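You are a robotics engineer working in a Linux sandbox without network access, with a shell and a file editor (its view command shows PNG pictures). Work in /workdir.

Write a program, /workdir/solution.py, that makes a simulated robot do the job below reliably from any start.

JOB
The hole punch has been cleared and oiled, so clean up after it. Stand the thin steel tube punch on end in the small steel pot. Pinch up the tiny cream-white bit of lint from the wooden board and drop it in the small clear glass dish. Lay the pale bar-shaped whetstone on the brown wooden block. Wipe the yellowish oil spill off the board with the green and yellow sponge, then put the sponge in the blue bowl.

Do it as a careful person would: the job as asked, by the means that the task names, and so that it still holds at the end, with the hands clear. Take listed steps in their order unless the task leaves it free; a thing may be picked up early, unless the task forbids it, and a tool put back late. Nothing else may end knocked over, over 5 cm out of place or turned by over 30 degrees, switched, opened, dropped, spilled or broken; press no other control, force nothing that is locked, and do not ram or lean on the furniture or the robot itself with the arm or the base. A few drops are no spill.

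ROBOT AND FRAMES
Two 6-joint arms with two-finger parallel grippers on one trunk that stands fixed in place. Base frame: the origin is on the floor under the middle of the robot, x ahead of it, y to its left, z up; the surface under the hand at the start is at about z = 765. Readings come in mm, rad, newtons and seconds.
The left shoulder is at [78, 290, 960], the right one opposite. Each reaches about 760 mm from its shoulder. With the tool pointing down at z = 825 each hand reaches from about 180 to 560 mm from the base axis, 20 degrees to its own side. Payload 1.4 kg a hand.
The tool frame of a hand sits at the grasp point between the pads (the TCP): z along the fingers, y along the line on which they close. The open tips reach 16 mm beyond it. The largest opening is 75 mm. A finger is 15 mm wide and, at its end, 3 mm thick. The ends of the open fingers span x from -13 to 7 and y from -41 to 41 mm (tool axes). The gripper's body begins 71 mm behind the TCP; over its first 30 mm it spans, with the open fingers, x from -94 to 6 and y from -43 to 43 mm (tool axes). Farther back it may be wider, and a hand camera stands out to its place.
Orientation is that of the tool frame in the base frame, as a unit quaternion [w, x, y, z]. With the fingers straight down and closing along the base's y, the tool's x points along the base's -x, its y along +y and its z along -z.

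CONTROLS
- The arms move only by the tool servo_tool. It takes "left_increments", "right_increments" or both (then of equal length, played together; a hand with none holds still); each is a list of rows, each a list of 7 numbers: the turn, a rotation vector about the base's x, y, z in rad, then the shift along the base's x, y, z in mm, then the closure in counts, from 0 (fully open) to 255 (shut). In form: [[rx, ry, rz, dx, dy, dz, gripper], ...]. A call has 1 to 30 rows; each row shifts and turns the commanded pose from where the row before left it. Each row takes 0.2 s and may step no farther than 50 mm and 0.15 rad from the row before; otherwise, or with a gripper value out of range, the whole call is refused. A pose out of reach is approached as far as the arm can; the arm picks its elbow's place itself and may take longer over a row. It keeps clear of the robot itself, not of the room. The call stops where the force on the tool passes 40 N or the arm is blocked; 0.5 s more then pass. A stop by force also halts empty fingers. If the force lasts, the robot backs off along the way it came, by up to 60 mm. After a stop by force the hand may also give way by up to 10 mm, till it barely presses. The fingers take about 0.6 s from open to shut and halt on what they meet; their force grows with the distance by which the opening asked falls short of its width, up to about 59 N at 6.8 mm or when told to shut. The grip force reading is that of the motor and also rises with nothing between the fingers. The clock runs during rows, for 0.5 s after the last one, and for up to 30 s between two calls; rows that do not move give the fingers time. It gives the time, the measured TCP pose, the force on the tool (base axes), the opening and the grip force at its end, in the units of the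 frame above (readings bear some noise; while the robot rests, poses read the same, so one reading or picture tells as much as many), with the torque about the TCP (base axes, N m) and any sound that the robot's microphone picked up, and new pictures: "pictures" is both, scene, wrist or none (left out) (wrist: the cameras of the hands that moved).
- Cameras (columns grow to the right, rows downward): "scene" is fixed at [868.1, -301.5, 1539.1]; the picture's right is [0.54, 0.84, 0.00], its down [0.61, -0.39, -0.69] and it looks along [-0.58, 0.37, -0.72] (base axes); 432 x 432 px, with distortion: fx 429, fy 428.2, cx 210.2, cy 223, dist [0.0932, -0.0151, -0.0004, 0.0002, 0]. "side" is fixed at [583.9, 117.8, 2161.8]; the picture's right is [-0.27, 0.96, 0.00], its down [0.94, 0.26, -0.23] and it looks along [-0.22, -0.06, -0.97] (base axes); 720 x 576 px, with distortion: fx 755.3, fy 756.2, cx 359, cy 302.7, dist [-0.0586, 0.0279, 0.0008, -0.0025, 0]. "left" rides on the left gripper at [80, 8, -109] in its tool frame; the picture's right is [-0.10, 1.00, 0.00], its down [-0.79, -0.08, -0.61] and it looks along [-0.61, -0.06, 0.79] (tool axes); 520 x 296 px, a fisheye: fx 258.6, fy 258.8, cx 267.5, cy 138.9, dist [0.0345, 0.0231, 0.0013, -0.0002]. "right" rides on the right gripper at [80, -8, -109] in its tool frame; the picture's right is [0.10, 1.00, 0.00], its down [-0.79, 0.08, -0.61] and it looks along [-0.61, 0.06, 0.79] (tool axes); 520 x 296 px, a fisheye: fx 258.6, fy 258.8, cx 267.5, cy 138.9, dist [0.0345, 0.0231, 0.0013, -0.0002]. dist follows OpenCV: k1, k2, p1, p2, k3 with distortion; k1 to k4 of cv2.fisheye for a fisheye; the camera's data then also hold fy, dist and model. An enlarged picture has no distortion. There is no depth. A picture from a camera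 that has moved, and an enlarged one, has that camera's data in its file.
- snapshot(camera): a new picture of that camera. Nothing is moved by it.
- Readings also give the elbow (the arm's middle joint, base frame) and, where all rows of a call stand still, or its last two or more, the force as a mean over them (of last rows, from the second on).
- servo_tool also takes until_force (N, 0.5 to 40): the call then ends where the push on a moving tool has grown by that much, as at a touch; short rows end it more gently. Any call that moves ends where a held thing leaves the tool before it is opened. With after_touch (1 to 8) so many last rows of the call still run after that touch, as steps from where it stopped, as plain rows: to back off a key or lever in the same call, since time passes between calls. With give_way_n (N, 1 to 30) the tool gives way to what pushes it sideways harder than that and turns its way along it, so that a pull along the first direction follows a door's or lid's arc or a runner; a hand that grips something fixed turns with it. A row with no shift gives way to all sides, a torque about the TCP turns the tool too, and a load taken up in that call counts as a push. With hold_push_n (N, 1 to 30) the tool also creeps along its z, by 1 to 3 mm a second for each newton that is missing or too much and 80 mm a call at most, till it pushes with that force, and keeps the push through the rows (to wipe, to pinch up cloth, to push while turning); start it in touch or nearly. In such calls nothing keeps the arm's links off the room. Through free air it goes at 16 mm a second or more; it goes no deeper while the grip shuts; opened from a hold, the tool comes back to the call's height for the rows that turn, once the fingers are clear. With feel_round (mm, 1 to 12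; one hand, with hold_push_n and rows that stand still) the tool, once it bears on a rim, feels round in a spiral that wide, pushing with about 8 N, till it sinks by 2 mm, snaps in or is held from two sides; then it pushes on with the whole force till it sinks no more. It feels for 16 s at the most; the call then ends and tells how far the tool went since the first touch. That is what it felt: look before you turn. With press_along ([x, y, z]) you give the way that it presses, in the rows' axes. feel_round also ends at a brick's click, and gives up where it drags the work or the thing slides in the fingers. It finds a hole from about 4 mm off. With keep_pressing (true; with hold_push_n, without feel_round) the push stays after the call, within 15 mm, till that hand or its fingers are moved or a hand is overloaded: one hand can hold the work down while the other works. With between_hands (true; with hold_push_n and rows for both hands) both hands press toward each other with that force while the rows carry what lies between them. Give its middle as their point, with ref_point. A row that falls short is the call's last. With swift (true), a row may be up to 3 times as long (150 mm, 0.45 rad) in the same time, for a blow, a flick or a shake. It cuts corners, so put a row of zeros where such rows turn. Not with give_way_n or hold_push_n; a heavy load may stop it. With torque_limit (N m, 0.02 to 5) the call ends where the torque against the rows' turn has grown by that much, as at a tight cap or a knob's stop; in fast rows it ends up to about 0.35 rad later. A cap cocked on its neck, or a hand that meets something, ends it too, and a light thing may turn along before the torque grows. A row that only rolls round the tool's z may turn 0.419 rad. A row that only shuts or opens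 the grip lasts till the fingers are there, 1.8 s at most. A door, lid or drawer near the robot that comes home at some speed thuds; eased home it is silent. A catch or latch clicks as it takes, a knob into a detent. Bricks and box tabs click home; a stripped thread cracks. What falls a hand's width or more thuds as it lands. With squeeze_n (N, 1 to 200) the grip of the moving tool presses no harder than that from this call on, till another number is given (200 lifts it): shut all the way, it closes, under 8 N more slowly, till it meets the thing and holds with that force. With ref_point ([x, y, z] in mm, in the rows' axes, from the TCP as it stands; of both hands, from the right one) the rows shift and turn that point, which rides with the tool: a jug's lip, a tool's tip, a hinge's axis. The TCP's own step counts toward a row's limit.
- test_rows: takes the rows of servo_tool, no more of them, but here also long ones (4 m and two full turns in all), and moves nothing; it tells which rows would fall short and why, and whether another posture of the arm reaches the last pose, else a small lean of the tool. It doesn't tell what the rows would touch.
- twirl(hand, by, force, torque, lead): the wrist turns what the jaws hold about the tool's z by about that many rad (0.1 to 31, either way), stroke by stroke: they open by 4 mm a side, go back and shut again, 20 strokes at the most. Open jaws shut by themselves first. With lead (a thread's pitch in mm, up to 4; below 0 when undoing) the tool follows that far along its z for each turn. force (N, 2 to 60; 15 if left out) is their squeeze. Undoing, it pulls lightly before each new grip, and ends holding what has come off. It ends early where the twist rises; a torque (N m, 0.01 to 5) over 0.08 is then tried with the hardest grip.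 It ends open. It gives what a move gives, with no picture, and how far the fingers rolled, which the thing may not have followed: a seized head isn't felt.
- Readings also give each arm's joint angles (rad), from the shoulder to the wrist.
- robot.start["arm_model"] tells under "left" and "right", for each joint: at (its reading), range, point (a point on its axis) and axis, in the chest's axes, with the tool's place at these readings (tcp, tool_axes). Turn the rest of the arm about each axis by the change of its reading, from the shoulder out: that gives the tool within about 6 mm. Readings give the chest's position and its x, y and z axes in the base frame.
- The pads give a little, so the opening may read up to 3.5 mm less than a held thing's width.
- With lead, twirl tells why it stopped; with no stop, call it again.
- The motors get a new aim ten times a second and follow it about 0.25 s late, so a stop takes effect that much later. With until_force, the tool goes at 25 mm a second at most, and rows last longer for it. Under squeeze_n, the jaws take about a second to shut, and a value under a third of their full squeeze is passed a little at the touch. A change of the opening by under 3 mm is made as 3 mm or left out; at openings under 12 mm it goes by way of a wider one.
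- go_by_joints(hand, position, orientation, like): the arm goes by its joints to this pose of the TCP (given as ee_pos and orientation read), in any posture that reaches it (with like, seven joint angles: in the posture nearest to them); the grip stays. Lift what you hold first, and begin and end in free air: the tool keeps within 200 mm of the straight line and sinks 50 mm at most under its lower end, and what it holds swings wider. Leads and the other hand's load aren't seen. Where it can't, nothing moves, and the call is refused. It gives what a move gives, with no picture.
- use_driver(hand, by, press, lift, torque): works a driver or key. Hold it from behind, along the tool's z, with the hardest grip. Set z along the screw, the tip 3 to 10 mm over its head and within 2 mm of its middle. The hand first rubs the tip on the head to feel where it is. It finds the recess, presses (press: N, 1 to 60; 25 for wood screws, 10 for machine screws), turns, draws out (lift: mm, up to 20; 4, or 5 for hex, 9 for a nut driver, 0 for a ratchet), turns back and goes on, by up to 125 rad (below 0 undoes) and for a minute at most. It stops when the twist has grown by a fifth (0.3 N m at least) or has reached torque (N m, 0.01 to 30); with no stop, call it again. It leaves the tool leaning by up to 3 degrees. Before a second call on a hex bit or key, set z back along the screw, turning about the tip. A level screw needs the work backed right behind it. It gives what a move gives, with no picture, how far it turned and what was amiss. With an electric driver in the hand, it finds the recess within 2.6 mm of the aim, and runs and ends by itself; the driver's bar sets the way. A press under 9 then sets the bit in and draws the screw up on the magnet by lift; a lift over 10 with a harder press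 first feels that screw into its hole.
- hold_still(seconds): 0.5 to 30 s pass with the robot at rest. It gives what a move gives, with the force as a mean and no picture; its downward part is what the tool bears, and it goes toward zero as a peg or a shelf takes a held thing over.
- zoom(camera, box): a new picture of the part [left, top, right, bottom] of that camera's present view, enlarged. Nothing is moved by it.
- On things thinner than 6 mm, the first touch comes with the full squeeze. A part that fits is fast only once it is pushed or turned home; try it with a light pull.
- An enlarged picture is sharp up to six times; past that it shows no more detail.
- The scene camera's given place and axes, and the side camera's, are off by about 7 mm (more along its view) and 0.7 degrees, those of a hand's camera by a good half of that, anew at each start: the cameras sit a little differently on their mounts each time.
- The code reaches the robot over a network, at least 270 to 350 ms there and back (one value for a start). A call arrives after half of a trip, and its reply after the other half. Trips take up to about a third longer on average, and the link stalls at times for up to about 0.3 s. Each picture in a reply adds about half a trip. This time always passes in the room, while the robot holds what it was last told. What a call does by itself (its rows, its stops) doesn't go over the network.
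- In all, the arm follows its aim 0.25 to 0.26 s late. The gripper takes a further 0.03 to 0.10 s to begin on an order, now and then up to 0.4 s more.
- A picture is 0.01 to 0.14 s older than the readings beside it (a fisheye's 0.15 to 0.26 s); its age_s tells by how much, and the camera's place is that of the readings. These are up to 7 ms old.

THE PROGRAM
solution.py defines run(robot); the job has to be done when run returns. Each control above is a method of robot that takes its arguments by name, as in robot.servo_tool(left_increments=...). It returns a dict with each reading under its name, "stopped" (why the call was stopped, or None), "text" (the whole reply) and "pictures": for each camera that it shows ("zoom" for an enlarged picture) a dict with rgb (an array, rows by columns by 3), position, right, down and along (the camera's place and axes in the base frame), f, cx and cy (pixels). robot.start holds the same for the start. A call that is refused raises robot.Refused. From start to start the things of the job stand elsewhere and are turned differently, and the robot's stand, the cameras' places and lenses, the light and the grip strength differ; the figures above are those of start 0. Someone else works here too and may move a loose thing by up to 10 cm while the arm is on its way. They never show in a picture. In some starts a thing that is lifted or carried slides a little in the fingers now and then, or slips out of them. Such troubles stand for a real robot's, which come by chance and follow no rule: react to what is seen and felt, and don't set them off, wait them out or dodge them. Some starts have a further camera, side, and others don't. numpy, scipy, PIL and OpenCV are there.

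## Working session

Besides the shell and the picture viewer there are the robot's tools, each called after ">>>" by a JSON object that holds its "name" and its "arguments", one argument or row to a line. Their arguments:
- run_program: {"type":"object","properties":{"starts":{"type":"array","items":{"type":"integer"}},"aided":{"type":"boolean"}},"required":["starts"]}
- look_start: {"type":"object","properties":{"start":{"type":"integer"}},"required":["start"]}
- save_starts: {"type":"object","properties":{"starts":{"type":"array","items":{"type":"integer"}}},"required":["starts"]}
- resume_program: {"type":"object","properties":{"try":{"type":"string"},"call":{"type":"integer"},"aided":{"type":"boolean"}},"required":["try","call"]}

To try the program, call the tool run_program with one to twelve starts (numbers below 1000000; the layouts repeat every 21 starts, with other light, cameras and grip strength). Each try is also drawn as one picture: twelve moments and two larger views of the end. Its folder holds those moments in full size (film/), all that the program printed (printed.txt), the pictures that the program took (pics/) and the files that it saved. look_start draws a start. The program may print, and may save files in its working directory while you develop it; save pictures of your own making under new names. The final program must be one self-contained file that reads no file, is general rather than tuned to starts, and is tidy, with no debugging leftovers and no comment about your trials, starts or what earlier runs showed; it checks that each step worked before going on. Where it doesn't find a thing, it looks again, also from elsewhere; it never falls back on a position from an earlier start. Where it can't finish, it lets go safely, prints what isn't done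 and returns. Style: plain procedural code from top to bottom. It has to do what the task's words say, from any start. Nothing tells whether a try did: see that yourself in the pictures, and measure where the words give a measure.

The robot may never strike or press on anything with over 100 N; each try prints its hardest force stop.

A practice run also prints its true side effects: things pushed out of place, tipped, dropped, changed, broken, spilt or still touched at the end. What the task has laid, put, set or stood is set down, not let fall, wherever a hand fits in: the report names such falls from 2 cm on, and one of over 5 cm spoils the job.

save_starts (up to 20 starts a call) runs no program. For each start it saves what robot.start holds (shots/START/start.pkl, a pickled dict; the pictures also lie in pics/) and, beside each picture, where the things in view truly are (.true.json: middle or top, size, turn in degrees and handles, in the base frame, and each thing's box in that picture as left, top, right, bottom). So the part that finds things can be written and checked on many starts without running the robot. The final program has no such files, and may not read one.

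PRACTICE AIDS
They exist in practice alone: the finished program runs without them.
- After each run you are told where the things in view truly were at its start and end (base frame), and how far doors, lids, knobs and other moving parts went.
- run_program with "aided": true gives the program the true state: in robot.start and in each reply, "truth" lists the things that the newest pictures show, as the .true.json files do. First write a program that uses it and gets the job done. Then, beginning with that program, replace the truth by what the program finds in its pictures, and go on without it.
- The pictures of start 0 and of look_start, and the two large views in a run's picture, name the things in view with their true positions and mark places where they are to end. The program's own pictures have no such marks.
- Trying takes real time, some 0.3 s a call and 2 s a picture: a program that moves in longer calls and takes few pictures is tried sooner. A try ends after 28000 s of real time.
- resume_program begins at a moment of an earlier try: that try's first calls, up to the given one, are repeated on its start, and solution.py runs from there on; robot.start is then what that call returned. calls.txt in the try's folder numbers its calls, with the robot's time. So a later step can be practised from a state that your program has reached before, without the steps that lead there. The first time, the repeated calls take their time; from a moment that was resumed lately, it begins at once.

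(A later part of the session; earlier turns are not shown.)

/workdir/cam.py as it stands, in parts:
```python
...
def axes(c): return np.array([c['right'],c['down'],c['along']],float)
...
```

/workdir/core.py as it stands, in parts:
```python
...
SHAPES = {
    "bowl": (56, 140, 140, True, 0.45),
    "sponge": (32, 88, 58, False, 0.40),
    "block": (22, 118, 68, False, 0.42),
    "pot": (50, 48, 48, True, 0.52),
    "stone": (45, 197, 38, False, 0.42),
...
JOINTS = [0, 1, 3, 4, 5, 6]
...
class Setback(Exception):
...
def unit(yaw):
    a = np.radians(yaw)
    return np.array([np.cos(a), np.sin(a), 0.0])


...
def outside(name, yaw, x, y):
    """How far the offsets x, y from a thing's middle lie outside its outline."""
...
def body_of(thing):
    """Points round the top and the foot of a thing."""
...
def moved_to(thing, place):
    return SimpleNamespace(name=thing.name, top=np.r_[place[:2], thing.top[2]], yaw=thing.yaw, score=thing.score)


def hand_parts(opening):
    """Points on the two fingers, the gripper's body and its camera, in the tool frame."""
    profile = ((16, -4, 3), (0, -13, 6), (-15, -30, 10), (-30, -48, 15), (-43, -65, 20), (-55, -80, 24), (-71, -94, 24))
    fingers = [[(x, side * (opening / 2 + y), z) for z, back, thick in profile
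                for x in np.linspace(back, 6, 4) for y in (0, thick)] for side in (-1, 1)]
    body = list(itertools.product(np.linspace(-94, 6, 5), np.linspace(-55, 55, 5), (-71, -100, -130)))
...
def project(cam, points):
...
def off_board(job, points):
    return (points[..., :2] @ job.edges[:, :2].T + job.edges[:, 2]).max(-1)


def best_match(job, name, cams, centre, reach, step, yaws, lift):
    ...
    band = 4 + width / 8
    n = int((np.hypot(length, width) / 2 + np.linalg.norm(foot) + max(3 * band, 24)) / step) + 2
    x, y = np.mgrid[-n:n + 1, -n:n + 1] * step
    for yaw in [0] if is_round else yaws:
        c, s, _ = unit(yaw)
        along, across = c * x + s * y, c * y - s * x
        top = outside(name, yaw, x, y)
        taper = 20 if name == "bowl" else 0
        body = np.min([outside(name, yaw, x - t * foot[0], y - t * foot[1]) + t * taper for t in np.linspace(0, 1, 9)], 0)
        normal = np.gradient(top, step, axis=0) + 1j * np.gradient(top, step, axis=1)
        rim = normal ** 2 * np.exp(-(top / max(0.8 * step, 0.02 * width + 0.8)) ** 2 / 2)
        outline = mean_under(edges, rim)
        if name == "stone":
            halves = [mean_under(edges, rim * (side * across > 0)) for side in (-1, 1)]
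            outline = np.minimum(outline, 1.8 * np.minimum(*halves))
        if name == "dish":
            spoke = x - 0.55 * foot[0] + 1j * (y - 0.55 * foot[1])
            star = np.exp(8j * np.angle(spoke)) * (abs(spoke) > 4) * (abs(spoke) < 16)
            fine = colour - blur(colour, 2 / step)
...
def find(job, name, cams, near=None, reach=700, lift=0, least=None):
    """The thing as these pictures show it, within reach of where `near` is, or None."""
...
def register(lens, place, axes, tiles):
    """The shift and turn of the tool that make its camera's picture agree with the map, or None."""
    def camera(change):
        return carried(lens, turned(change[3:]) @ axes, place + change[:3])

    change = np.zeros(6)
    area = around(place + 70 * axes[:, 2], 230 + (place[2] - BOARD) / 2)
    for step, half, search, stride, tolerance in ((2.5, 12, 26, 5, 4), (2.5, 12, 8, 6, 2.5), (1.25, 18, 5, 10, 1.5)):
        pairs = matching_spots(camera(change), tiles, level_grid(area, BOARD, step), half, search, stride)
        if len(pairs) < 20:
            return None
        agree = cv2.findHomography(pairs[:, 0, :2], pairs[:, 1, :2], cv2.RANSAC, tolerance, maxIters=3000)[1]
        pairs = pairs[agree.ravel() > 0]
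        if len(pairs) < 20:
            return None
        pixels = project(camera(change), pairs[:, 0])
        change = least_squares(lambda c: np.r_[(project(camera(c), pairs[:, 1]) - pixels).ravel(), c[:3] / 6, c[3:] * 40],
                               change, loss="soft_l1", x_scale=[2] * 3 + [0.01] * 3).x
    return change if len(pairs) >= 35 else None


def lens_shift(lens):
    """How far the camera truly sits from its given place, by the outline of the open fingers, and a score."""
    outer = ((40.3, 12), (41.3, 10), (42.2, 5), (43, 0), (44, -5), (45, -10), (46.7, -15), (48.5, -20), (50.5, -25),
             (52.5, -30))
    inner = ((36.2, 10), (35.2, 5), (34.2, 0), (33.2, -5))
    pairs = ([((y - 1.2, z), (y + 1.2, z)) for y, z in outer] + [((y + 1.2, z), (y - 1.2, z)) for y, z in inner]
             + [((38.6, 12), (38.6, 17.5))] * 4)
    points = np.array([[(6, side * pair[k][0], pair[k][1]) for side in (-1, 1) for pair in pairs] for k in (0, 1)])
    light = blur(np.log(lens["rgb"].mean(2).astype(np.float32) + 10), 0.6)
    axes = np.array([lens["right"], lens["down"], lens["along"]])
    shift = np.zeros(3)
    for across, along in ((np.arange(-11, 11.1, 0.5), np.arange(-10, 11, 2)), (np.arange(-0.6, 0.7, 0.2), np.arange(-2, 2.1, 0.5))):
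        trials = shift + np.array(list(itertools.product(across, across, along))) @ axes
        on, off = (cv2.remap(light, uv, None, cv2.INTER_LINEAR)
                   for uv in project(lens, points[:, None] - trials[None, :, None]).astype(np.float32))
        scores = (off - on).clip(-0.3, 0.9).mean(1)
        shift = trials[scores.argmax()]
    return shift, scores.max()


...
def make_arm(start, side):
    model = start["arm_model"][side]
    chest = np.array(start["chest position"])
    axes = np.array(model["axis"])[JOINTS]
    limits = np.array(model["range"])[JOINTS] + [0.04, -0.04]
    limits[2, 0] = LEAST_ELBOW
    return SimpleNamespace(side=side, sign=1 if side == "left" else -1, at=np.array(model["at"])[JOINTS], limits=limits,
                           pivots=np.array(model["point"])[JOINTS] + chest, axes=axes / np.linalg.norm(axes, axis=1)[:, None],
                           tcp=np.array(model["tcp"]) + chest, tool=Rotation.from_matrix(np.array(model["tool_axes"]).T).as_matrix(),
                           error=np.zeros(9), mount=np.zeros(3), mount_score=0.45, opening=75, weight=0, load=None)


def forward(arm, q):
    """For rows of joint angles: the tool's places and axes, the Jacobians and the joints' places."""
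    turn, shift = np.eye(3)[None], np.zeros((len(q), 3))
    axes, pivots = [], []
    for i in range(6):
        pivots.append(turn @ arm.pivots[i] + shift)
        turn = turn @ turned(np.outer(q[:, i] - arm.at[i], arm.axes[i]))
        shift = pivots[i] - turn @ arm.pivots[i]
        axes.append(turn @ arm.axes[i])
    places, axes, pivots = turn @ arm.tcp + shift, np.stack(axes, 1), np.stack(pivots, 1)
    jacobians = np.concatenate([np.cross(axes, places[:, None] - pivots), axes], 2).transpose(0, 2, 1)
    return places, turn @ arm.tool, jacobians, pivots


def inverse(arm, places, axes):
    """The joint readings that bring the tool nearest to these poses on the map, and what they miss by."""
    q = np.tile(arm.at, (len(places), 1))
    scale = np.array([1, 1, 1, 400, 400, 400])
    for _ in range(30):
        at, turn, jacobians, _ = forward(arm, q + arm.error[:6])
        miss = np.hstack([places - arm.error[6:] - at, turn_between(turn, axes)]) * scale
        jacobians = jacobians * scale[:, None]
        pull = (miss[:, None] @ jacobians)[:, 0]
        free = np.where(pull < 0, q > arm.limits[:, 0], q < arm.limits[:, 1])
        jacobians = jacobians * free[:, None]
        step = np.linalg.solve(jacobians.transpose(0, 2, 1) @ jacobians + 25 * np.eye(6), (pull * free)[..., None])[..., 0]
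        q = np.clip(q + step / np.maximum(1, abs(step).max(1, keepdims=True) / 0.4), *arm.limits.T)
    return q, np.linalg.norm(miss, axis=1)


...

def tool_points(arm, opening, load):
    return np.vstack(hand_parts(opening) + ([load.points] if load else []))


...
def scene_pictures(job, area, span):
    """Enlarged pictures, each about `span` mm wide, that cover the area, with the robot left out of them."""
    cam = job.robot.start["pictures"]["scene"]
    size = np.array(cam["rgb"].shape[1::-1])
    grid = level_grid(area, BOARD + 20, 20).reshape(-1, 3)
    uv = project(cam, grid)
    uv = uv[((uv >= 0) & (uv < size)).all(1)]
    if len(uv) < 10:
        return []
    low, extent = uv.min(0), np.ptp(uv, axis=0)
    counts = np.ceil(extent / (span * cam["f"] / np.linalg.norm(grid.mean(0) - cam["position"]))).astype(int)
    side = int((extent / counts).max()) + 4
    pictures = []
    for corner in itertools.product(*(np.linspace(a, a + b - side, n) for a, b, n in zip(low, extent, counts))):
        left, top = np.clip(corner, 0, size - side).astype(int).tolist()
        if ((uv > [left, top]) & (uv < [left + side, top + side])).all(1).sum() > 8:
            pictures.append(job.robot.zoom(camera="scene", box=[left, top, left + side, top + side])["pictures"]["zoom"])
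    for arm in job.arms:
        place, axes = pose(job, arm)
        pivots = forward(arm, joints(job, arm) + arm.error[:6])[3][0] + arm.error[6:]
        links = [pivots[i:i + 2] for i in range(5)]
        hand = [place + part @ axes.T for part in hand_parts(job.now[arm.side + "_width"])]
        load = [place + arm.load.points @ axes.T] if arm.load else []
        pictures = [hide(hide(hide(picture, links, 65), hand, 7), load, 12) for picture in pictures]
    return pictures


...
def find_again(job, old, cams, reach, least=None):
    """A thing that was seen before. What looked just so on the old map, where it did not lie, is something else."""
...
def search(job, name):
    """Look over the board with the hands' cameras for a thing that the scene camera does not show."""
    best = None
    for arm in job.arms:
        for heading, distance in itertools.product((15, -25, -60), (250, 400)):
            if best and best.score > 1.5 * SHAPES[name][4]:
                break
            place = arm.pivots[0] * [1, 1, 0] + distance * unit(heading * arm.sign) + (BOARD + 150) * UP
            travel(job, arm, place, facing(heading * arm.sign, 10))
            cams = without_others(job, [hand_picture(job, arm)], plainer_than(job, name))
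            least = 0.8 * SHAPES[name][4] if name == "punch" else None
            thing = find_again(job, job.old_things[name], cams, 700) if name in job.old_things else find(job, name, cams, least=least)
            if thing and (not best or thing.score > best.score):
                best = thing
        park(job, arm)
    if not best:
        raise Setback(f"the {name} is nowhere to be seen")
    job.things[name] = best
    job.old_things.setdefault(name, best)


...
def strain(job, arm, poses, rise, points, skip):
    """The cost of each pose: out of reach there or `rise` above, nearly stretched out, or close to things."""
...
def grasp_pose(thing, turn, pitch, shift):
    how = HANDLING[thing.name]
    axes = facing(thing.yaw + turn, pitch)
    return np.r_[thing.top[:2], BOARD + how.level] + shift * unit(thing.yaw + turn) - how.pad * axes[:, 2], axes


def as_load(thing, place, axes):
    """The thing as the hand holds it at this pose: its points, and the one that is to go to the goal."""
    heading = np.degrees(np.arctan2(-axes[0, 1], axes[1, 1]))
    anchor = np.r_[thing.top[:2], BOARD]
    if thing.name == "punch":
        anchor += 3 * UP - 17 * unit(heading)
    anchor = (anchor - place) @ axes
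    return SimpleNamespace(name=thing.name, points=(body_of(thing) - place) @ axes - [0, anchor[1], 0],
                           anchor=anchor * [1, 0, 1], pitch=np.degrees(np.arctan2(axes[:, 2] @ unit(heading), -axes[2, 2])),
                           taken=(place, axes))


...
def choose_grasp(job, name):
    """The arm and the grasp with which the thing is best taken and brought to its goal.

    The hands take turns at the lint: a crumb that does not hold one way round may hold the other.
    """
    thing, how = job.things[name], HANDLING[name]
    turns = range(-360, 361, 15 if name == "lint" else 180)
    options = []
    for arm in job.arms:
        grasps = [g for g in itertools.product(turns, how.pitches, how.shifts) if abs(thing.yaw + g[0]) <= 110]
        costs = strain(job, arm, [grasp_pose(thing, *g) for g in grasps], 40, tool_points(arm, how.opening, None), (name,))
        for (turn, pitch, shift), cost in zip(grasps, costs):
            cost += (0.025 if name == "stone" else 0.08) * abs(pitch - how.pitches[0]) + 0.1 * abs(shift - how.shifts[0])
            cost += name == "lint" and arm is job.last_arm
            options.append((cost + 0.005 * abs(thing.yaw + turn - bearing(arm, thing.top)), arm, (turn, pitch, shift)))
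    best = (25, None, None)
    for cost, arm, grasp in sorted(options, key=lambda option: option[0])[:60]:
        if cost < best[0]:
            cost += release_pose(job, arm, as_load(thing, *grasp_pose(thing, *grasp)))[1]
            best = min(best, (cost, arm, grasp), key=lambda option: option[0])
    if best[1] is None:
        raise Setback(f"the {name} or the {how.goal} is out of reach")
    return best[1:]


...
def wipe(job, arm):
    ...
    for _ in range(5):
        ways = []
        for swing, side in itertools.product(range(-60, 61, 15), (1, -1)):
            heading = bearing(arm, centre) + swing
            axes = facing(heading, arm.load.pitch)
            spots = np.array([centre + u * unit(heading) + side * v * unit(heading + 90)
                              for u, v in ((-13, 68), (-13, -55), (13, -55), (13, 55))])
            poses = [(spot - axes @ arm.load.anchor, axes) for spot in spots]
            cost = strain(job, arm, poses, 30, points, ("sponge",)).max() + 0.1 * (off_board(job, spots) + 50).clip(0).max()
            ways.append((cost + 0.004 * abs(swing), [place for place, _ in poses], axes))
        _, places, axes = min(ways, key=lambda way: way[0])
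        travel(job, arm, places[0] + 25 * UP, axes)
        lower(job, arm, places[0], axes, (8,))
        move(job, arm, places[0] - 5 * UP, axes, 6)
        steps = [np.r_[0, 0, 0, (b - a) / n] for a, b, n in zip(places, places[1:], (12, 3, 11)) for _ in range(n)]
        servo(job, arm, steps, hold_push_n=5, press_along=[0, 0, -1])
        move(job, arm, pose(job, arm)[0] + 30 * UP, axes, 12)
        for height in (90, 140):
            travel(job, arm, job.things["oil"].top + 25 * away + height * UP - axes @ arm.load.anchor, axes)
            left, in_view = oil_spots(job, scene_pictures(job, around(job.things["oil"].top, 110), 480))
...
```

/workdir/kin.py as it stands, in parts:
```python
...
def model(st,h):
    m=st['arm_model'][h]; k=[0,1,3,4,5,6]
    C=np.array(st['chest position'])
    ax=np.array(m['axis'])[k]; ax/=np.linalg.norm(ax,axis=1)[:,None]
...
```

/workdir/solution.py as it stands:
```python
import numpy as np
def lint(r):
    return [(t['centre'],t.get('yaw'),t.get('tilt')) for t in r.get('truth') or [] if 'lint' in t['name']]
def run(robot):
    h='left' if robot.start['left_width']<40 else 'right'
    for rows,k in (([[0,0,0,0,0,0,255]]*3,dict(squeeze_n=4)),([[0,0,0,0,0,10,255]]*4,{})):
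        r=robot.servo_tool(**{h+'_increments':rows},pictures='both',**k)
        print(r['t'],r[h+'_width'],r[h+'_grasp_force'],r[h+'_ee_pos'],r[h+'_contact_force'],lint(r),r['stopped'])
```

```bash
cd /workdir; python - <<'E'
s=open('core.py').read()
def rep(a,b):
    global s
    assert s.count(a)==1,a
    s=s.replace(a,b)
rep('''        body = np.min([outside(name, yaw, x - t * foot[0], y - t * foot[1]) + t * taper for t in np.linspace(0, 1, 9)], 0)
''','''        body = np.min([outside(name, yaw, x - t * foot[0], y - t * foot[1]) + t * taper
                       for t in np.linspace(0, 1, 9)], 0)
''')
rep('''        change = least_squares(lambda c: np.r_[(project(camera(c), pairs[:, 1]) - pixels).ravel(), c[:3] / 6, c[3:] * 40],
                               change, loss="soft_l1", x_scale=[2] * 3 + [0.01] * 3).x
''','''        change = least_squares(
            lambda c: np.r_[(project(camera(c), pairs[:, 1]) - pixels).ravel(), c[:3] / 6, c[3:] * 40],
            change, loss="soft_l1", x_scale=[2] * 3 + [0.01] * 3).x
''')
rep('''    for across, along in ((np.arange(-11, 11.1, 0.5), np.arange(-10, 11, 2)), (np.arange(-0.6, 0.7, 0.2), np.arange(-2, 2.1, 0.5))):
''','''    for across, along in ((np.arange(-11, 11.1, 0.5), np.arange(-10, 11, 2)),
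                          (np.arange(-0.6, 0.7, 0.2), np.arange(-2, 2.1, 0.5))):
''')
a=s.index('    return SimpleNamespace(side=side, sign='); b=s.index('def forward(')
s=s[:a]+'''    return SimpleNamespace(
        side=side, sign=1 if side == "left" else -1, at=np.array(model["at"])[JOINTS], limits=limits,
        pivots=np.array(model["point"])[JOINTS] + chest, axes=axes / np.linalg.norm(axes, axis=1)[:, None],
        tcp=np.array(model["tcp"]) + chest, tool=Rotation.from_matrix(np.array(model["tool_axes"]).T).as_matrix(),
        error=np.zeros(9), mount=np.zeros(3), mount_score=0.45, opening=75, weight=0, load=None)


'''+s[b:]
rep('''        step = np.linalg.solve(jacobians.transpose(0, 2, 1) @ jacobians + 25 * np.eye(6), (pull * free)[..., None])[..., 0]
''','''        damped = jacobians.transpose(0, 2, 1) @ jacobians + 25 * np.eye(6)
        step = np.linalg.solve(damped, (pull * free)[..., None])[..., 0]
''')
rep('''            pictures.append(job.robot.zoom(camera="scene", box=[left, top, left + side, top + side])["pictures"]["zoom"])
''','''            reply = job.robot.zoom(camera="scene", box=[left, top, left + side, top + side])
            pictures.append(reply["pictures"]["zoom"])
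''')
rep('''            least = 0.8 * SHAPES[name][4] if name == "punch" else None
            thing = find_again(job, job.old_things[name], cams, 700) if name in job.old_things else find(job, name, cams, least=least)
''','''            if name in job.old_things:
                thing = find_again(job, job.old_things[name], cams, 700)
            else:
                thing = find(job, name, cams, least=0.8 * SHAPES[name][4] if name == "punch" else None)
''')
rep('''    anchor = (anchor - place) @ axes
    return SimpleNamespace(name=thing.name, points=(body_of(thing) - place) @ axes - [0, anchor[1], 0],
                           anchor=anchor * [1, 0, 1], pitch=np.degrees(np.arctan2(axes[:, 2] @ unit(heading), -axes[2, 2])),
                           taken=(place, axes))
''','''    anchor = (anchor - place) @ axes
    pitch = np.degrees(np.arctan2(axes[:, 2] @ unit(heading), -axes[2, 2]))
    return SimpleNamespace(name=thing.name, points=(body_of(thing) - place) @ axes - [0, anchor[1], 0],
                           anchor=anchor * [1, 0, 1], pitch=pitch, taken=(place, axes))
''')
rep('''        costs = strain(job, arm, [grasp_pose(thing, *g) for g in grasps], 40, tool_points(arm, how.opening, None), (name,))
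''','''        poses = [grasp_pose(thing, *grasp) for grasp in grasps]
        costs = strain(job, arm, poses, 40, tool_points(how.opening, None), (name,))
''')
rep('''            cost += (0.025 if name == "stone" else 0.08) * abs(pitch - how.pitches[0]) + 0.1 * abs(shift - how.shifts[0])
            cost += name == "lint" and arm is job.last_arm
''','''            cost += (0.025 if name == "stone" else 0.08) * abs(pitch - how.pitches[0])
            cost += 0.1 * abs(shift - how.shifts[0]) + (name == "lint" and arm is job.last_arm)
''')
rep('''            cost = strain(job, arm, poses, 30, points, ("sponge",)).max() + 0.1 * (off_board(job, spots) + 50).clip(0).max()
            ways.append((cost + 0.004 * abs(swing), [place for place, _ in poses], axes))
''','''            cost = strain(job, arm, poses, 30, points, ("sponge",)).max()
            cost += 0.1 * (off_board(job, spots) + 50).clip(0).max() + 0.004 * abs(swing)
            ways.append((cost, [place for place, _ in poses], axes))
''')
s=s.replace('tool_points(arm, ','tool_points(')
open('core.py','w').write(s)
E
awk 'length>120' core.py; grep -n "tool_points" core.py; python - <<'E'
import ast,builtins
src=open('/workdir/core.py').read(); t=ast.parse(src)
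top={n.name for n in t.body if isinstance(n,(ast.FunctionDef,ast.ClassDef))}|{x.id for n in t.body if isinstance(n,ast.Assign) for x in n.targets}|{a.asname or a.name for n in t.body if isinstance(n,(ast.Import,ast.ImportFrom)) for a in n.names}
used={n.id for n in ast.walk(t) if isinstance(n,ast.Name) and isinstance(n.ctx,ast.Load)}
print('unused top',top-used)
for f in t.body:
    if isinstance(f,ast.FunctionDef):
        st={n.id for n in ast.walk(f) if isinstance(n,ast.Name) and isinstance(n.ctx,ast.Store)}|{a.arg for n in ast.walk(f) if isinstance(n,ast.arguments) for a in n.args+([n.kwarg] if n.kwarg else [])}|{n.name for n in ast.walk(f) if isinstance(n,(ast.FunctionDef,ast.ExceptHandler)) and n is not f and n.name}
        ld={n.id for n in ast.walk(f) if isinstance(n,ast.Name) and isinstance(n.ctx,ast.Load)}
        if st-ld-{'_'} or ld-st-top-set(dir(builtins)): print(f.name,'unused',st-ld-{'_'},'undefined',ld-st-top-set(dir(builtins)))
E
cp core.py core_v5.py; cat core.py shim.py > solution.py
```

```text
449:def tool_points(opening, load):
557:    points = tool_points(job.now[arm.side + "_width"], arm.load)
827:    costs += strain(job, arm, poses, how.rise, tool_points(how.release, load), (load.name, how.goal))
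842:        costs = strain(job, arm, poses, 40, tool_points(how.opening, None), (name,))
959:    points = tool_points(job.now[arm.side + "_width"], arm.load)
unused top {'run'}
```

>>> {"name": "run_program", "arguments": {
  "starts": [149,150,151,153,154,155,157,158],
  "aided": true
}}

```text
start 149: the program ran to its end; ended at 295 s after 161 calls; force stops 0; side effects: none; picture: runs/035_start149/film.png
truly, at the start (base frame, mm): fine hole punch middle [368.0, -290.0, 768.0], turned 64.0 degrees; tool pot middle [592.0, -272.0, 790.0], turned 12.0 degrees; glass dish middle [500.0, -37.0, 774.0], turned -90.0 degrees; whetstone middle [599.0, 80.0, 788.0], turned 0.0 degrees; burnishing block middle [628.0, -141.0, 776.0], turned -16.0 degrees; sponge middle [360.0, 273.0, 781.0]; water bowl middle [544.0, 213.0, 793.0], turned -83.0 degrees; cobbler's hammer middle [501.0, -448.0, 778.0], turned 46.0 degrees; looped strap middle [609.0, -333.0, 773.0], its own corners [[260.0, -255.0, 763.0], [485.0, -631.0, 791.0], [766.0, -378.0, 765.0], [767.0, -213.0, 766.0]], 96% lying open
truly, at the end (base frame, mm): fine hole punch middle [610.0, -270.0, 808.0], turned 13.0 degrees; tool pot middle [592.0, -272.0, 790.0], turned 12.0 degrees; bit of lint middle [503.0, -39.0, 773.0], turned -83.0 degrees; glass dish middle [500.0, -37.0, 774.0], turned -90.0 degrees; whetstone middle [626.0, -141.0, 809.0], turned -12.0 degrees; burnishing block middle [628.0, -141.0, 776.0], turned -16.0 degrees; sponge middle [545.0, 213.0, 801.0]; water bowl middle [544.0, 213.0, 793.0], turned -83.0 degrees; stitched belt middle [415.0, -520.0, 775.0], its own corners [[394.0, -34.0, 766.0], [350.0, -1016.0, 770.0], [466.0, -793.0, 779.0],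 [429.0, -366.0, 766.0]], 100% lying open; belt blank middle [488.0, -615.0, 734.0], its own corners [[911.0, -614.0, 771.0], [273.0, -616.0, 758.0], [276.0, -535.0, 464.0], [912.0, -632.0, 772.0]], 100% lying open; brown paper middle [420.0, 751.0, 769.0], its own corners [[348.0, 810.0, 774.0], [388.0, 676.0, 780.0], [478.0, 687.0, 785.0], [463.0, 835.0, 774.0]], 100% lying open; belt blank middle [494.0, -607.0, 728.0], its own corners [[847.0, -580.0, 768.0], [247.0, -585.0, 436.0], [266.0, -633.0, 751.0], [936.0, -604.0, 770.0]], 100% lying open; belt blank middle [474.0, -657.0, 721.0], its own corners [[900.0, -634.0, 773.0], [240.0, -617.0, 418.0], [245.0, -668.0, 715.0], [470.0, -681.0, 779.0]], 100% lying open; belt blank middle [451.0, -698.0, 716.0], its own corners [[718.0, -548.0, 785.0], [224.0, -658.0, 366.0], [632.0, -768.0, 777.0], [700.0, -758.0, 778.0]], 99% lying open; belt blank middle [506.0, -609.0, 737.0], its own corners [[919.0, -587.0, 766.0], [295.0, -559.0, 505.0], [295.0, -577.0, 502.0], [679.0, -624.0, 767.0]], 100% lying open; belt blank middle [499.0, -634.0, 731.0], its own corners [[925.0, -622.0, 770.0], [276.0, -528.0, 482.0], [269.0, -627.0, 671.0], [808.0, -656.0, 767.0]], 100% lying open
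truly, parts that move: spark wheel turns from 0 (shut) to 360 (open) degrees: -0 at the start, -0 to -0 on the way, -0 at the end; gas lever slides from 0 (shut) to 3 (open) mm: -0 at the start, -0 to -0 on the way, -0 at the end
All done.

start 150: the program ran to its end; ended at 251 s after 121 calls; force stops 0; side effects: none; picture: runs/035_start150/film.png
truly, at the start (base frame, mm): fine hole punch middle [318.0, -190.0, 768.0], turned 64.0 degrees; tool pot middle [461.0, -94.0, 790.0], turned -163.0 degrees; glass dish middle [450.0, 63.0, 774.0], turned -90.0 degrees; whetstone middle [549.0, 180.0, 788.0], turned 0.0 degrees; burnishing block middle [598.0, -47.0, 776.0], turned -161.0 degrees; sponge middle [366.0, 390.0, 781.0]; water bowl middle [546.0, 365.0, 793.0], turned -111.0 degrees; steel rule middle [534.0, 498.0, 762.0], turned 14.0 degrees; looped strap middle [559.0, -233.0, 773.0], its own corners [[210.0, -155.0, 763.0], [435.0, -531.0, 791.0], [716.0, -278.0, 765.0], [717.0, -113.0, 766.0]], 96% lying open; cobbler's hammer middle [451.0, -348.0, 778.0], turned 46.0 degrees; lighter middle [670.0, 350.0, 770.0], turned -90.0 degrees
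truly, at the end (base frame, mm): fine hole punch middle [475.0, -84.0, 807.0], turned 29.0 degrees; tool pot middle [461.0, -94.0, 790.0], turned -163.0 degrees; glass dish middle [450.0, 63.0, 774.0], turned -90.0 degrees; whetstone middle [603.0, -50.0, 809.0], turned -36.0 degrees; burnishing block middle [598.0, -47.0, 776.0], turned -161.0 degrees; sponge middle [547.0, 364.0, 799.0]; water bowl middle [546.0, 365.0, 793.0], turned -111.0 degrees; stitched belt middle [365.0, -420.0, 775.0], its own corners [[344.0, 66.0, 766.0], [300.0, -916.0, 770.0], [416.0, -693.0, 779.0], [379.0, -266.0, 766.0]], 100% lying open; belt blank middle [401.0, -598.0, 716.0], its own corners [[669.0, -448.0, 785.0], [174.0, -558.0, 366.0], [582.0, -668.0, 777.0], [650.0, -658.0, 778.0]], 99% lying open; belt blank middle [424.0, -557.0, 721.0], its own corners [[850.0, -534.0, 773.0], [190.0, -517.0, 418.0], [195.0, -568.0, 715.0], [420.0, -581.0, 779.0]], 100% lying open; belt blank middle [438.0, -515.0, 734.0], its own corners [[861.0, -514.0, 771.0], [223.0, -516.0, 758.0], [226.0, -435.0, 464.0], [862.0, -532.0, 772.0]], 100% lying open; belt blank middle [444.0, -507.0, 728.0], its own corners [[797.0, -480.0, 768.0], [197.0, -485.0, 436.0], [216.0, -533.0, 751.0], [886.0, -504.0, 770.0]], 100% lying open; belt blank middle [448.0, -571.0, 730.0], its own corners [[865.0, -544.0, 772.0], [182.0, -534.0, 436.0], [180.0, -584.0, 670.0], [350.0, -608.0, 782.0]], 100% lying open; belt blank middle [437.0, -572.0, 720.0], its own corners [[870.0, -575.0, 769.0], [216.0, -452.0, 442.0], [295.0, -613.0, 772.0], [751.0, -607.0, 767.0]], 100% lying open; belt blank middle [450.0, -534.0, 731.0], its own corners [[876.0, -522.0, 770.0], [226.0, -428.0, 482.0], [219.0, -527.0, 671.0],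 [758.0, -556.0, 767.0]], 100% lying open; belt blank middle [445.0, -541.0, 724.0], its own corners [[898.0, -555.0, 771.0], [210.0, -466.0, 409.0], [203.0, -482.0, 406.0], [537.0, -568.0, 779.0]], 100% lying open
truly, parts that move: spark wheel turns from 0 (shut) to 360 (open) degrees: -0 at the start, -0 to -0 on the way, -0 at the end; gas lever slides from 0 (shut) to 3 (open) mm: -0 at the start, -0 to -0 on the way, -0 at the end
All done.

start 151: the program ran to its end; ended at 267 s after 121 calls; force stops 0; side effects: none; picture: runs/035_start151/film.png
truly, at the start (base frame, mm): fine hole punch middle [368.0, -240.0, 768.0], turned 64.0 degrees; tool pot middle [636.0, -212.0, 790.0], turned -137.0 degrees; glass dish middle [500.0, 13.0, 774.0], turned -90.0 degrees; whetstone middle [599.0, 130.0, 788.0], turned 0.0 degrees; burnishing block middle [666.0, -61.0, 776.0], turned -104.0 degrees; sponge middle [403.0, 272.0, 781.0]; water bowl middle [601.0, 286.0, 793.0], turned -26.0 degrees; stitched belt middle [415.0, -470.0, 775.0], its own corners [[394.0, 16.0, 766.0], [350.0, -966.0, 770.0], [466.0, -743.0, 779.0], [429.0, -316.0, 766.0]], 100% lying open; cobbler's hammer middle [501.0, -398.0, 778.0], turned 46.0 degrees; belt blank middle [488.0, -565.0, 734.0], its own corners [[911.0, -564.0, 771.0], [273.0, -566.0, 758.0], [276.0, -485.0, 464.0], [912.0, -582.0, 772.0]], 100% lying open; belt blank middle [494.0, -557.0, 728.0], its own corners [[847.0, -530.0, 768.0], [247.0, -535.0, 436.0], [266.0, -583.0, 751.0], [936.0, -554.0, 770.0]], 100% lying open; belt blank middle [509.0, -522.0, 726.0], its own corners [[627.0, -489.0, 781.0], [461.0, -554.0, 797.0], [289.0, -479.0, 424.0], [961.0, -528.0, 764.0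]], 100% lying open; belt blank middle [506.0, -559.0, 737.0], its own corners [[919.0, -537.0, 766.0], [295.0, -509.0, 505.0], [295.0, -527.0, 502.0], [679.0, -574.0, 767.0]], 100% lying open; belt blank middle [499.0, -584.0, 731.0], its own corners [[925.0, -572.0, 770.0], [276.0, -478.0, 482.0], [269.0, -577.0, 671.0], [808.0, -606.0, 767.0]], 100% lying open; belt blank middle [474.0, -607.0, 721.0], its own corners [[900.0, -584.0, 773.0], [240.0, -567.0, 418.0], [245.0, -618.0, 715.0], [470.0, -631.0, 779.0]], 100% lying open; belt blank middle [500.0, -562.0, 722.0], its own corners [[941.0, -557.0, 768.0], [284.0, -449.0, 433.0], [284.0, -466.0, 427.0], [942.0, -574.0, 762.0]], 100% lying open
truly, at the end (base frame, mm): fine hole punch middle [654.0, -211.0, 808.0], turned 8.0 degrees; tool pot middle [636.0, -212.0, 790.0], turned -137.0 degrees; bit of lint middle [504.0, 13.0, 773.0], turned -75.0 degrees; glass dish middle [500.0, 13.0, 774.0], turned -90.0 degrees; whetstone middle [666.0, -57.0, 809.0], turned -32.0 degrees; burnishing block middle [666.0, -61.0, 776.0], turned -104.0 degrees; sponge middle [602.0, 286.0, 800.0]; water bowl middle [601.0, 286.0, 793.0], turned -26.0 degrees; stitched belt middle [415.0, -470.0, 775.0], its own corners [[394.0, 16.0, 766.0], [350.0, -966.0, 770.0], [466.0, -743.0, 779.0], [429.0, -316.0, 766.0]], 100% lying open; belt blank middle [488.0, -565.0, 734.0], its own corners [[911.0, -564.0, 771.0], [273.0, -566.0, 758.0], [276.0, -485.0, 464.0], [912.0, -582.0, 772.0]], 100% lying open; belt blank middle [451.0, -648.0, 716.0], its own corners [[719.0, -498.0, 785.0], [224.0, -608.0, 366.0], [632.0, -718.0, 777.0], [700.0, -708.0, 778.0]], 99% lying open; belt blank middle [474.0, -607.0, 721.0], its own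 corners [[900.0, -584.0, 773.0], [240.0, -567.0, 418.0], [245.0, -618.0, 715.0], [470.0, -631.0, 779.0]], 100% lying open; belt blank middle [494.0, -557.0, 728.0], its own corners [[847.0, -530.0, 768.0], [247.0, -535.0, 436.0], [266.0, -583.0, 751.0], [936.0, -554.0, 770.0]], 100% lying open; belt blank middle [498.0, -621.0, 730.0], its own corners [[915.0, -594.0, 772.0], [232.0, -584.0, 436.0], [230.0, -634.0, 670.0], [400.0, -658.0, 782.0]], 100% lying open; belt blank middle [495.0, -591.0, 724.0], its own corners [[948.0, -605.0, 771.0], [260.0, -516.0, 409.0], [253.0, -532.0, 406.0], [587.0, -618.0, 779.0]], 100% lying open; belt blank middle [499.0, -584.0, 731.0], its own corners [[925.0, -572.0, 770.0], [276.0, -478.0, 482.0], [269.0, -577.0, 671.0], [808.0, -606.0, 767.0]], 100% lying open
truly, parts that move: spark wheel turns from 0 (shut) to 360 (open) degrees: -0 at the start, -0 to -0 on the way, -0 at the end; gas lever slides from 0 (shut) to 3 (open) mm: -0 at the start, -0 to -0 on the way, -0 at the end
All done.

start 153: the program ran to its end; ended at 308 s after 156 calls; force stops 0; side effects: none; picture: runs/035_start153/film.png
truly, at the start (base frame, mm): fine hole punch middle [268.0, -190.0, 768.0], turned 64.0 degrees; tool pot middle [417.0, -98.0, 790.0], turned 160.0 degrees; bit of lint middle [260.0, 100.0, 767.0], turned -90.0 degrees; glass dish middle [400.0, 63.0, 774.0], turned -90.0 degrees; whetstone middle [499.0, 180.0, 788.0], turned 0.0 degrees; burnishing block middle [547.0, -2.0, 776.0], turned 88.0 degrees; sponge middle [319.0, 374.0, 781.0]; water bowl middle [515.0, 328.0, 793.0], turned 92.0 degrees; cobbler's hammer middle [401.0, -348.0, 778.0], turned 47.0 degrees; looped strap middle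 [509.0, -233.0, 773.0], its own corners [[160.0, -155.0, 763.0], [385.0, -531.0, 791.0], [666.0, -277.0, 765.0], [667.0, -113.0, 766.0]], 96% lying open; stitched belt middle [315.0, -420.0, 775.0], its own corners [[294.0, 66.0, 766.0], [250.0, -916.0, 770.0], [366.0, -693.0, 779.0], [330.0, -266.0, 766.0]], 100% lying open; belt blank middle [409.0, -472.0, 726.0], its own corners [[527.0, -438.0, 781.0], [361.0, -504.0, 797.0], [189.0, -429.0, 424.0], [861.0, -478.0, 764.0]], 100% lying open; belt blank middle [406.0, -509.0, 737.0], its own corners [[819.0, -487.0, 766.0], [195.0, -459.0, 505.0], [195.0, -477.0, 502.0], [579.0, -524.0, 767.0]], 100% lying open; belt blank middle [429.0, -514.0, 735.0], its own corners [[759.0, -500.0, 770.0], [183.0, -517.0, 751.0], [189.0, -464.0, 482.0], [881.0, -524.0, 761.0]], 100% lying open; belt blank middle [394.0, -507.0, 728.0], its own corners [[748.0, -480.0, 768.0], [147.0, -485.0, 436.0], [166.0, -533.0, 751.0], [837.0, -504.0, 770.0]], 100% lying open; belt blank middle [388.0, -515.0, 734.0], its own corners [[811.0, -513.0, 771.0], [173.0, -516.0, 758.0], [176.0, -435.0, 464.0], [812.0, -531.0, 772.0]], 100% lying open
truly, at the end (base frame, mm): fine hole punch middle [433.0, -90.0, 808.0], turned 27.0 degrees; tool pot middle [417.0, -98.0, 790.0], turned 160.0 degrees; bit of lint middle [401.0, 65.0, 773.0], turned -72.0 degrees; glass dish middle [400.0, 63.0, 774.0], turned -90.0 degrees; whetstone middle [548.0, -16.0, 809.0], turned -32.0 degrees; burnishing block middle [547.0, -2.0, 776.0], turned 88.0 degrees; sponge middle [515.0, 328.0, 800.0]; water bowl middle [515.0, 328.0, 793.0], turned 92.0 degrees; stitched belt middle [315.0, -420.0, 775.0], its own corners [[294.0, 66.0, 766.0], [250.0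, -916.0, 770.0], [366.0, -693.0, 779.0], [330.0, -266.0, 766.0]], 100% lying open; cobbler's hammer middle [401.0, -348.0, 778.0], turned 47.0 degrees; looped strap middle [509.0, -233.0, 773.0], its own corners [[160.0, -155.0, 763.0], [385.0, -531.0, 791.0], [666.0, -277.0, 765.0], [667.0, -113.0, 766.0]], 96% lying open; belt blank middle [409.0, -472.0, 726.0], its own corners [[527.0, -438.0, 781.0], [361.0, -504.0, 797.0], [189.0, -429.0, 424.0], [861.0, -478.0, 764.0]], 100% lying open; belt blank middle [388.0, -515.0, 734.0], its own corners [[811.0, -513.0, 771.0], [173.0, -516.0, 758.0], [176.0, -435.0, 464.0], [812.0, -531.0, 772.0]], 100% lying open; belt blank middle [394.0, -507.0, 728.0], its own corners [[748.0, -480.0, 768.0], [147.0, -485.0, 436.0], [166.0, -533.0, 751.0], [837.0, -504.0, 770.0]], 100% lying open; belt blank middle [406.0, -509.0, 737.0], its own corners [[819.0, -487.0, 766.0], [195.0, -459.0, 505.0], [195.0, -477.0, 502.0], [579.0, -524.0, 767.0]], 100% lying open; belt blank middle [400.0, -512.0, 722.0], its own corners [[842.0, -507.0, 768.0], [184.0, -399.0, 433.0], [185.0, -416.0, 427.0], [842.0, -524.0, 762.0]], 100% lying open
truly, parts that move: spark wheel turns from 0 (shut) to 360 (open) degrees: -0 at the start, -0 to -0 on the way, -0 at the end; gas lever slides from 0 (shut) to 3 (open) mm: -0 at the start, -0 to -0 on the way, -0 at the end
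Setback with the stone: the stone left the fingers
All done.

start 154: the program ran to its end; ended at 270 s after 132 calls; force stops 0; side effects: none; picture: runs/035_start154/film.png
truly, at the start (base frame, mm): fine hole punch middle [368.0, -240.0, 768.0], turned 64.0 degrees; tool pot middle [620.0, -232.0, 790.0], turned -127.0 degrees; glass dish middle [500.0, 13.0, 774.0], turned -90.0 degrees; whetstone middle [599.0, 130.0, 788.0], turned 0.0 degrees; burnishing block middle [558.0, -83.0, 776.0], turned -1.0 degrees; sponge middle [393.0, 244.0, 781.0]; water bowl middle [584.0, 285.0, 793.0], turned -47.0 degrees
truly, at the end (base frame, mm): fine hole punch middle [637.0, -233.0, 807.0], turned 6.0 degrees; tool pot middle [620.0, -232.0, 790.0], turned -127.0 degrees; bit of lint middle [507.0, 10.0, 773.0], turned -77.0 degrees; glass dish middle [500.0, 13.0, 774.0], turned -90.0 degrees; whetstone middle [560.0, -85.0, 809.0], turned -21.0 degrees; burnishing block middle [558.0, -83.0, 776.0], turned -1.0 degrees; sponge middle [586.0, 285.0, 797.0]; water bowl middle [584.0, 285.0, 793.0], turned -47.0 degrees; stitched belt middle [415.0, -470.0, 775.0], its own corners [[394.0, 16.0, 766.0], [350.0, -966.0, 770.0], [466.0, -743.0, 779.0], [429.0, -316.0, 766.0]], 100% lying open; belt blank middle [488.0, -565.0, 734.0], its own corners [[911.0, -564.0, 771.0], [273.0, -566.0, 758.0], [276.0, -485.0, 464.0], [912.0, -582.0, 772.0]], 100% lying open; belt blank middle [474.0, -607.0, 721.0], its own corners [[900.0, -584.0, 773.0], [240.0, -567.0, 418.0], [245.0, -618.0, 715.0], [470.0, -631.0, 779.0]], 100% lying open; belt blank middle [494.0, -557.0, 728.0], its own corners [[847.0, -530.0, 768.0], [247.0, -535.0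, 436.0], [266.0, -583.0, 751.0], [936.0, -554.0, 770.0]], 100% lying open; belt blank middle [451.0, -648.0, 716.0], its own corners [[719.0, -498.0, 785.0], [224.0, -608.0, 366.0], [632.0, -718.0, 777.0], [700.0, -708.0, 778.0]], 99% lying open; belt blank middle [498.0, -621.0, 730.0], its own corners [[915.0, -594.0, 772.0], [232.0, -584.0, 436.0], [230.0, -634.0, 670.0], [400.0, -658.0, 782.0]], 100% lying open; belt blank middle [499.0, -584.0, 731.0], its own corners [[925.0, -572.0, 770.0], [276.0, -478.0, 482.0], [269.0, -577.0, 671.0], [808.0, -606.0, 767.0]], 100% lying open; belt blank middle [495.0, -591.0, 724.0], its own corners [[948.0, -605.0, 771.0], [260.0, -516.0, 409.0], [253.0, -532.0, 406.0], [587.0, -618.0, 779.0]], 100% lying open
truly, parts that move: spark wheel turns from 0 (shut) to 360 (open) degrees: -0 at the start, -0 to -0 on the way, -0 at the end; gas lever slides from 0 (shut) to 3 (open) mm: -0 at the start, -0 to -0 on the way, -0 at the end
All done.

start 155: the program ran to its end; ended at 390 s after 207 calls; force stops 0; side effects: none; picture: runs/035_start155/film.png
truly, at the start (base frame, mm): fine hole punch middle [318.0, -240.0, 768.0], turned 64.0 degrees; tool pot middle [516.0, -218.0, 790.0], turned -7.0 degrees; glass dish middle [450.0, 13.0, 774.0], turned -90.0 degrees; whetstone middle [549.0, 130.0, 788.0], turned 0.0 degrees; burnishing block middle [544.0, -94.0, 776.0], turned 12.0 degrees; sponge middle [354.0, 284.0, 781.0]; water bowl middle [503.0, 274.0, 793.0], turned -177.0 degrees; cobbler's hammer middle [451.0, -398.0, 778.0], turned 47.0 degrees; looped strap middle [559.0, -283.0, 773.0], its own corners [[210.0, -205.0, 763.0], [435.0, -581.0, 791.0], [716.0, -327.0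, 765.0], [717.0, -163.0, 766.0]], 96% lying open
truly, at the end (base frame, mm): fine hole punch middle [533.0, -217.0, 807.0], turned 14.0 degrees; tool pot middle [516.0, -218.0, 790.0], turned -7.0 degrees; bit of lint middle [451.0, 10.0, 773.0], turned -65.0 degrees; glass dish middle [450.0, 12.0, 774.0], turned -90.0 degrees; whetstone middle [557.0, -96.0, 809.0], turned -23.0 degrees; burnishing block middle [544.0, -94.0, 776.0], turned 12.0 degrees; sponge middle [503.0, 272.0, 800.0]; water bowl middle [503.0, 274.0, 793.0], turned -177.0 degrees; stitched belt middle [365.0, -470.0, 775.0], its own corners [[344.0, 16.0, 766.0], [301.0, -966.0, 770.0], [416.0, -743.0, 779.0], [380.0, -316.0, 766.0]], 100% lying open; belt blank middle [438.0, -565.0, 734.0], its own corners [[861.0, -563.0, 771.0], [223.0, -566.0, 758.0], [226.0, -485.0, 464.0], [862.0, -581.0, 772.0]], 100% lying open; belt blank middle [444.0, -557.0, 728.0], its own corners [[798.0, -530.0, 768.0], [197.0, -535.0, 436.0], [216.0, -583.0, 751.0], [887.0, -554.0, 770.0]], 100% lying open; belt blank middle [424.0, -607.0, 721.0], its own corners [[850.0, -584.0, 773.0], [190.0, -567.0, 418.0], [195.0, -618.0, 715.0], [420.0, -631.0, 779.0]], 100% lying open; belt blank middle [401.0, -648.0, 716.0], its own corners [[669.0, -498.0, 785.0], [174.0, -608.0, 366.0], [582.0, -718.0, 777.0], [650.0, -707.0, 778.0]], 99% lying open; belt blank middle [450.0, -584.0, 731.0], its own corners [[876.0, -572.0, 770.0], [226.0, -478.0, 482.0], [219.0, -577.0, 671.0], [758.0, -606.0, 767.0]], 100% lying open; belt blank middle [456.0, -559.0, 737.0], its own corners [[869.0, -537.0, 766.0], [245.0, -509.0, 505.0], [245.0, -527.0, 502.0], [629.0, -574.0, 767.0]], 100% lying open; belt blank middle [448.0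, -621.0, 730.0], its own corners [[865.0, -594.0, 772.0], [182.0, -584.0, 436.0], [180.0, -634.0, 670.0], [350.0, -658.0, 782.0]], 100% lying open
truly, parts that move: gas lever slides from 0 (shut) to 3 (open) mm: -0 at the start, -0 to -0 on the way, -0 at the end; spark wheel turns from 0 (shut) to 360 (open) degrees: -0 at the start, -0 to -0 on the way, -0 at the end
Setback with the lint: the lint left the fingers
Setback with the lint: the lint seems to have been moved
All done.

start 157: the program ran to its end; ended at 263 s after 125 calls; force stops 0; side effects: none; picture: runs/035_start157/film.png
truly, at the start (base frame, mm): fine hole punch middle [368.0, -290.0, 768.0], turned 64.0 degrees; tool pot middle [516.0, -263.0, 791.0], turned -150.0 degrees; glass dish middle [500.0, -37.0, 774.0], turned -90.0 degrees; whetstone middle [599.0, 80.0, 788.0], turned 0.0 degrees; burnishing block middle [632.0, -100.0, 776.0], turned 20.0 degrees; sponge middle [429.0, 243.0, 781.0]; water bowl middle [601.0, 203.0, 793.0], turned 174.0 degrees; cobbler's hammer middle [501.0, -448.0, 778.0], turned 46.0 degrees; looped strap middle [609.0, -333.0, 773.0], its own corners [[260.0, -255.0, 763.0], [485.0, -631.0, 791.0], [766.0, -378.0, 765.0], [767.0, -213.0, 766.0]], 96% lying open
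truly, at the end (base frame, mm): fine hole punch middle [532.0, -269.0, 807.0], turned -8.0 degrees; tool pot middle [517.0, -263.0, 791.0], turned -150.0 degrees; bit of lint middle [503.0, -39.0, 773.0], turned -82.0 degrees; glass dish middle [500.0, -37.0, 774.0], turned -90.0 degrees; whetstone middle [627.0, -101.0, 809.0], turned 18.0 degrees; burnishing block middle [632.0, -100.0, 776.0], turned 20.0 degrees; sponge middle [603.0, 203.0, 797.0]; water bowl middle [601.0, 203.0, 793.0], turned 174.0 degrees; stitched belt middle [415.0, -520.0, 775.0], its own corners [[394.0, -34.0, 766.0], [350.0, -1016.0, 770.0], [466.0, -793.0, 779.0], [429.0, -366.0, 766.0]], 100% lying open; belt blank middle [488.0, -615.0, 734.0], its own corners [[911.0, -614.0, 771.0], [273.0, -616.0, 758.0], [276.0, -535.0, 464.0], [912.0, -632.0, 772.0]], 100% lying open; brown paper middle [420.0, 751.0, 769.0], its own corners [[348.0, 810.0, 774.0], [388.0, 676.0, 780.0], [478.0, 687.0, 785.0], [463.0, 835.0, 774.0]], 100% lying open; belt blank middle [494.0, -607.0, 728.0], its own corners [[847.0, -580.0, 768.0], [247.0, -585.0, 436.0], [266.0, -633.0, 751.0], [936.0, -604.0, 770.0]], 100% lying open; belt blank middle [474.0, -657.0, 721.0], its own corners [[900.0, -634.0, 773.0], [240.0, -617.0, 418.0], [245.0, -668.0, 715.0], [470.0, -681.0, 779.0]], 100% lying open; belt blank middle [509.0, -572.0, 726.0], its own corners [[627.0, -539.0, 781.0], [461.0, -604.0, 797.0], [289.0, -529.0, 424.0], [961.0, -578.0, 764.0]], 100% lying open; belt blank middle [451.0, -698.0, 716.0], its own corners [[718.0, -548.0, 785.0], [224.0, -658.0, 366.0], [632.0, -768.0, 777.0], [700.0, -758.0, 778.0]], 99% lying open; belt blank middle [506.0, -609.0, 737.0], its own corners [[919.0,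 -587.0, 766.0], [295.0, -559.0, 505.0], [295.0, -577.0, 502.0], [679.0, -624.0, 767.0]], 100% lying open
truly, parts that move: spark wheel turns from 0 (shut) to 360 (open) degrees: -0 at the start, -0 to -0 on the way, -0 at the end; gas lever slides from 0 (shut) to 3 (open) mm: -0 at the start, -0 to -0 on the way, -0 at the end
All done.

start 158: the program ran to its end; ended at 307 s after 154 calls; force stops 0; side effects: none; picture: runs/035_start158/film.png
truly, at the start (base frame, mm): fine hole punch middle [368.0, -190.0, 768.0], turned 64.0 degrees; tool pot middle [650.0, -168.0, 790.0], turned 136.0 degrees; glass dish middle [500.0, 63.0, 774.0], turned -90.0 degrees; whetstone middle [599.0, 180.0, 788.0], turned 0.0 degrees; burnishing block middle [624.0, -33.0, 776.0], turned 163.0 degrees; sponge middle [369.0, 309.0, 781.0]; water bowl middle [580.0, 342.0, 793.0], turned -72.0 degrees; cobbler's hammer middle [501.0, -348.0, 778.0], turned 47.0 degrees; steel rule middle [584.0, 498.0, 762.0], turned 14.0 degrees
truly, at the end (base frame, mm): fine hole punch middle [667.0, -163.0, 807.0], turned 14.0 degrees; tool pot middle [650.0, -168.0, 790.0], turned 136.0 degrees; bit of lint middle [506.0, 61.0, 773.0], turned -88.0 degrees; glass dish middle [500.0, 63.0, 774.0], turned -90.0 degrees; whetstone middle [624.0, -34.0, 809.0], turned -24.0 degrees; burnishing block middle [624.0, -33.0, 776.0], turned 163.0 degrees; sponge middle [581.0, 342.0, 801.0]; water bowl middle [580.0, 342.0, 793.0], turned -72.0 degrees; stitched belt middle [415.0, -420.0, 775.0], its own corners [[394.0, 66.0, 766.0], [350.0, -916.0, 770.0], [466.0, -693.0, 779.0], [430.0, -266.0, 766.0]], 100% lying open; belt blank middle [451.0,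 -598.0, 716.0], its own corners [[719.0, -448.0, 785.0], [224.0, -558.0, 366.0], [632.0, -668.0, 777.0], [700.0, -657.0, 778.0]], 99% lying open; belt blank middle [474.0, -557.0, 721.0], its own corners [[900.0, -534.0, 773.0], [240.0, -517.0, 418.0], [245.0, -568.0, 715.0], [470.0, -581.0, 779.0]], 100% lying open; belt blank middle [488.0, -515.0, 734.0], its own corners [[911.0, -513.0, 771.0], [273.0, -516.0, 758.0], [276.0, -435.0, 464.0], [912.0, -531.0, 772.0]], 100% lying open; belt blank middle [498.0, -571.0, 730.0], its own corners [[915.0, -544.0, 772.0], [232.0, -534.0, 436.0], [230.0, -584.0, 670.0], [400.0, -608.0, 782.0]], 100% lying open; belt blank middle [494.0, -507.0, 728.0], its own corners [[848.0, -480.0, 768.0], [247.0, -485.0, 436.0], [266.0, -533.0, 751.0], [937.0, -504.0, 770.0]], 100% lying open; belt blank middle [487.0, -572.0, 720.0], its own corners [[920.0, -574.0, 769.0], [266.0, -452.0, 442.0], [345.0, -613.0, 772.0], [801.0, -607.0, 767.0]], 100% lying open; belt blank middle [485.0, -598.0, 721.0], its own corners [[911.0, -589.0, 770.0], [244.0, -517.0, 441.0], [243.0, -534.0, 436.0], [826.0, -630.0, 766.0]], 100% lying open
truly, parts that move: spark wheel turns from 0 (shut) to 360 (open) degrees: -0 at the start, -0 to -0 on the way, -0 at the end; gas lever slides from 0 (shut) to 3 (open) mm: -0 at the start, -0 to -0 on the way, -0 at the end
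All done.
```

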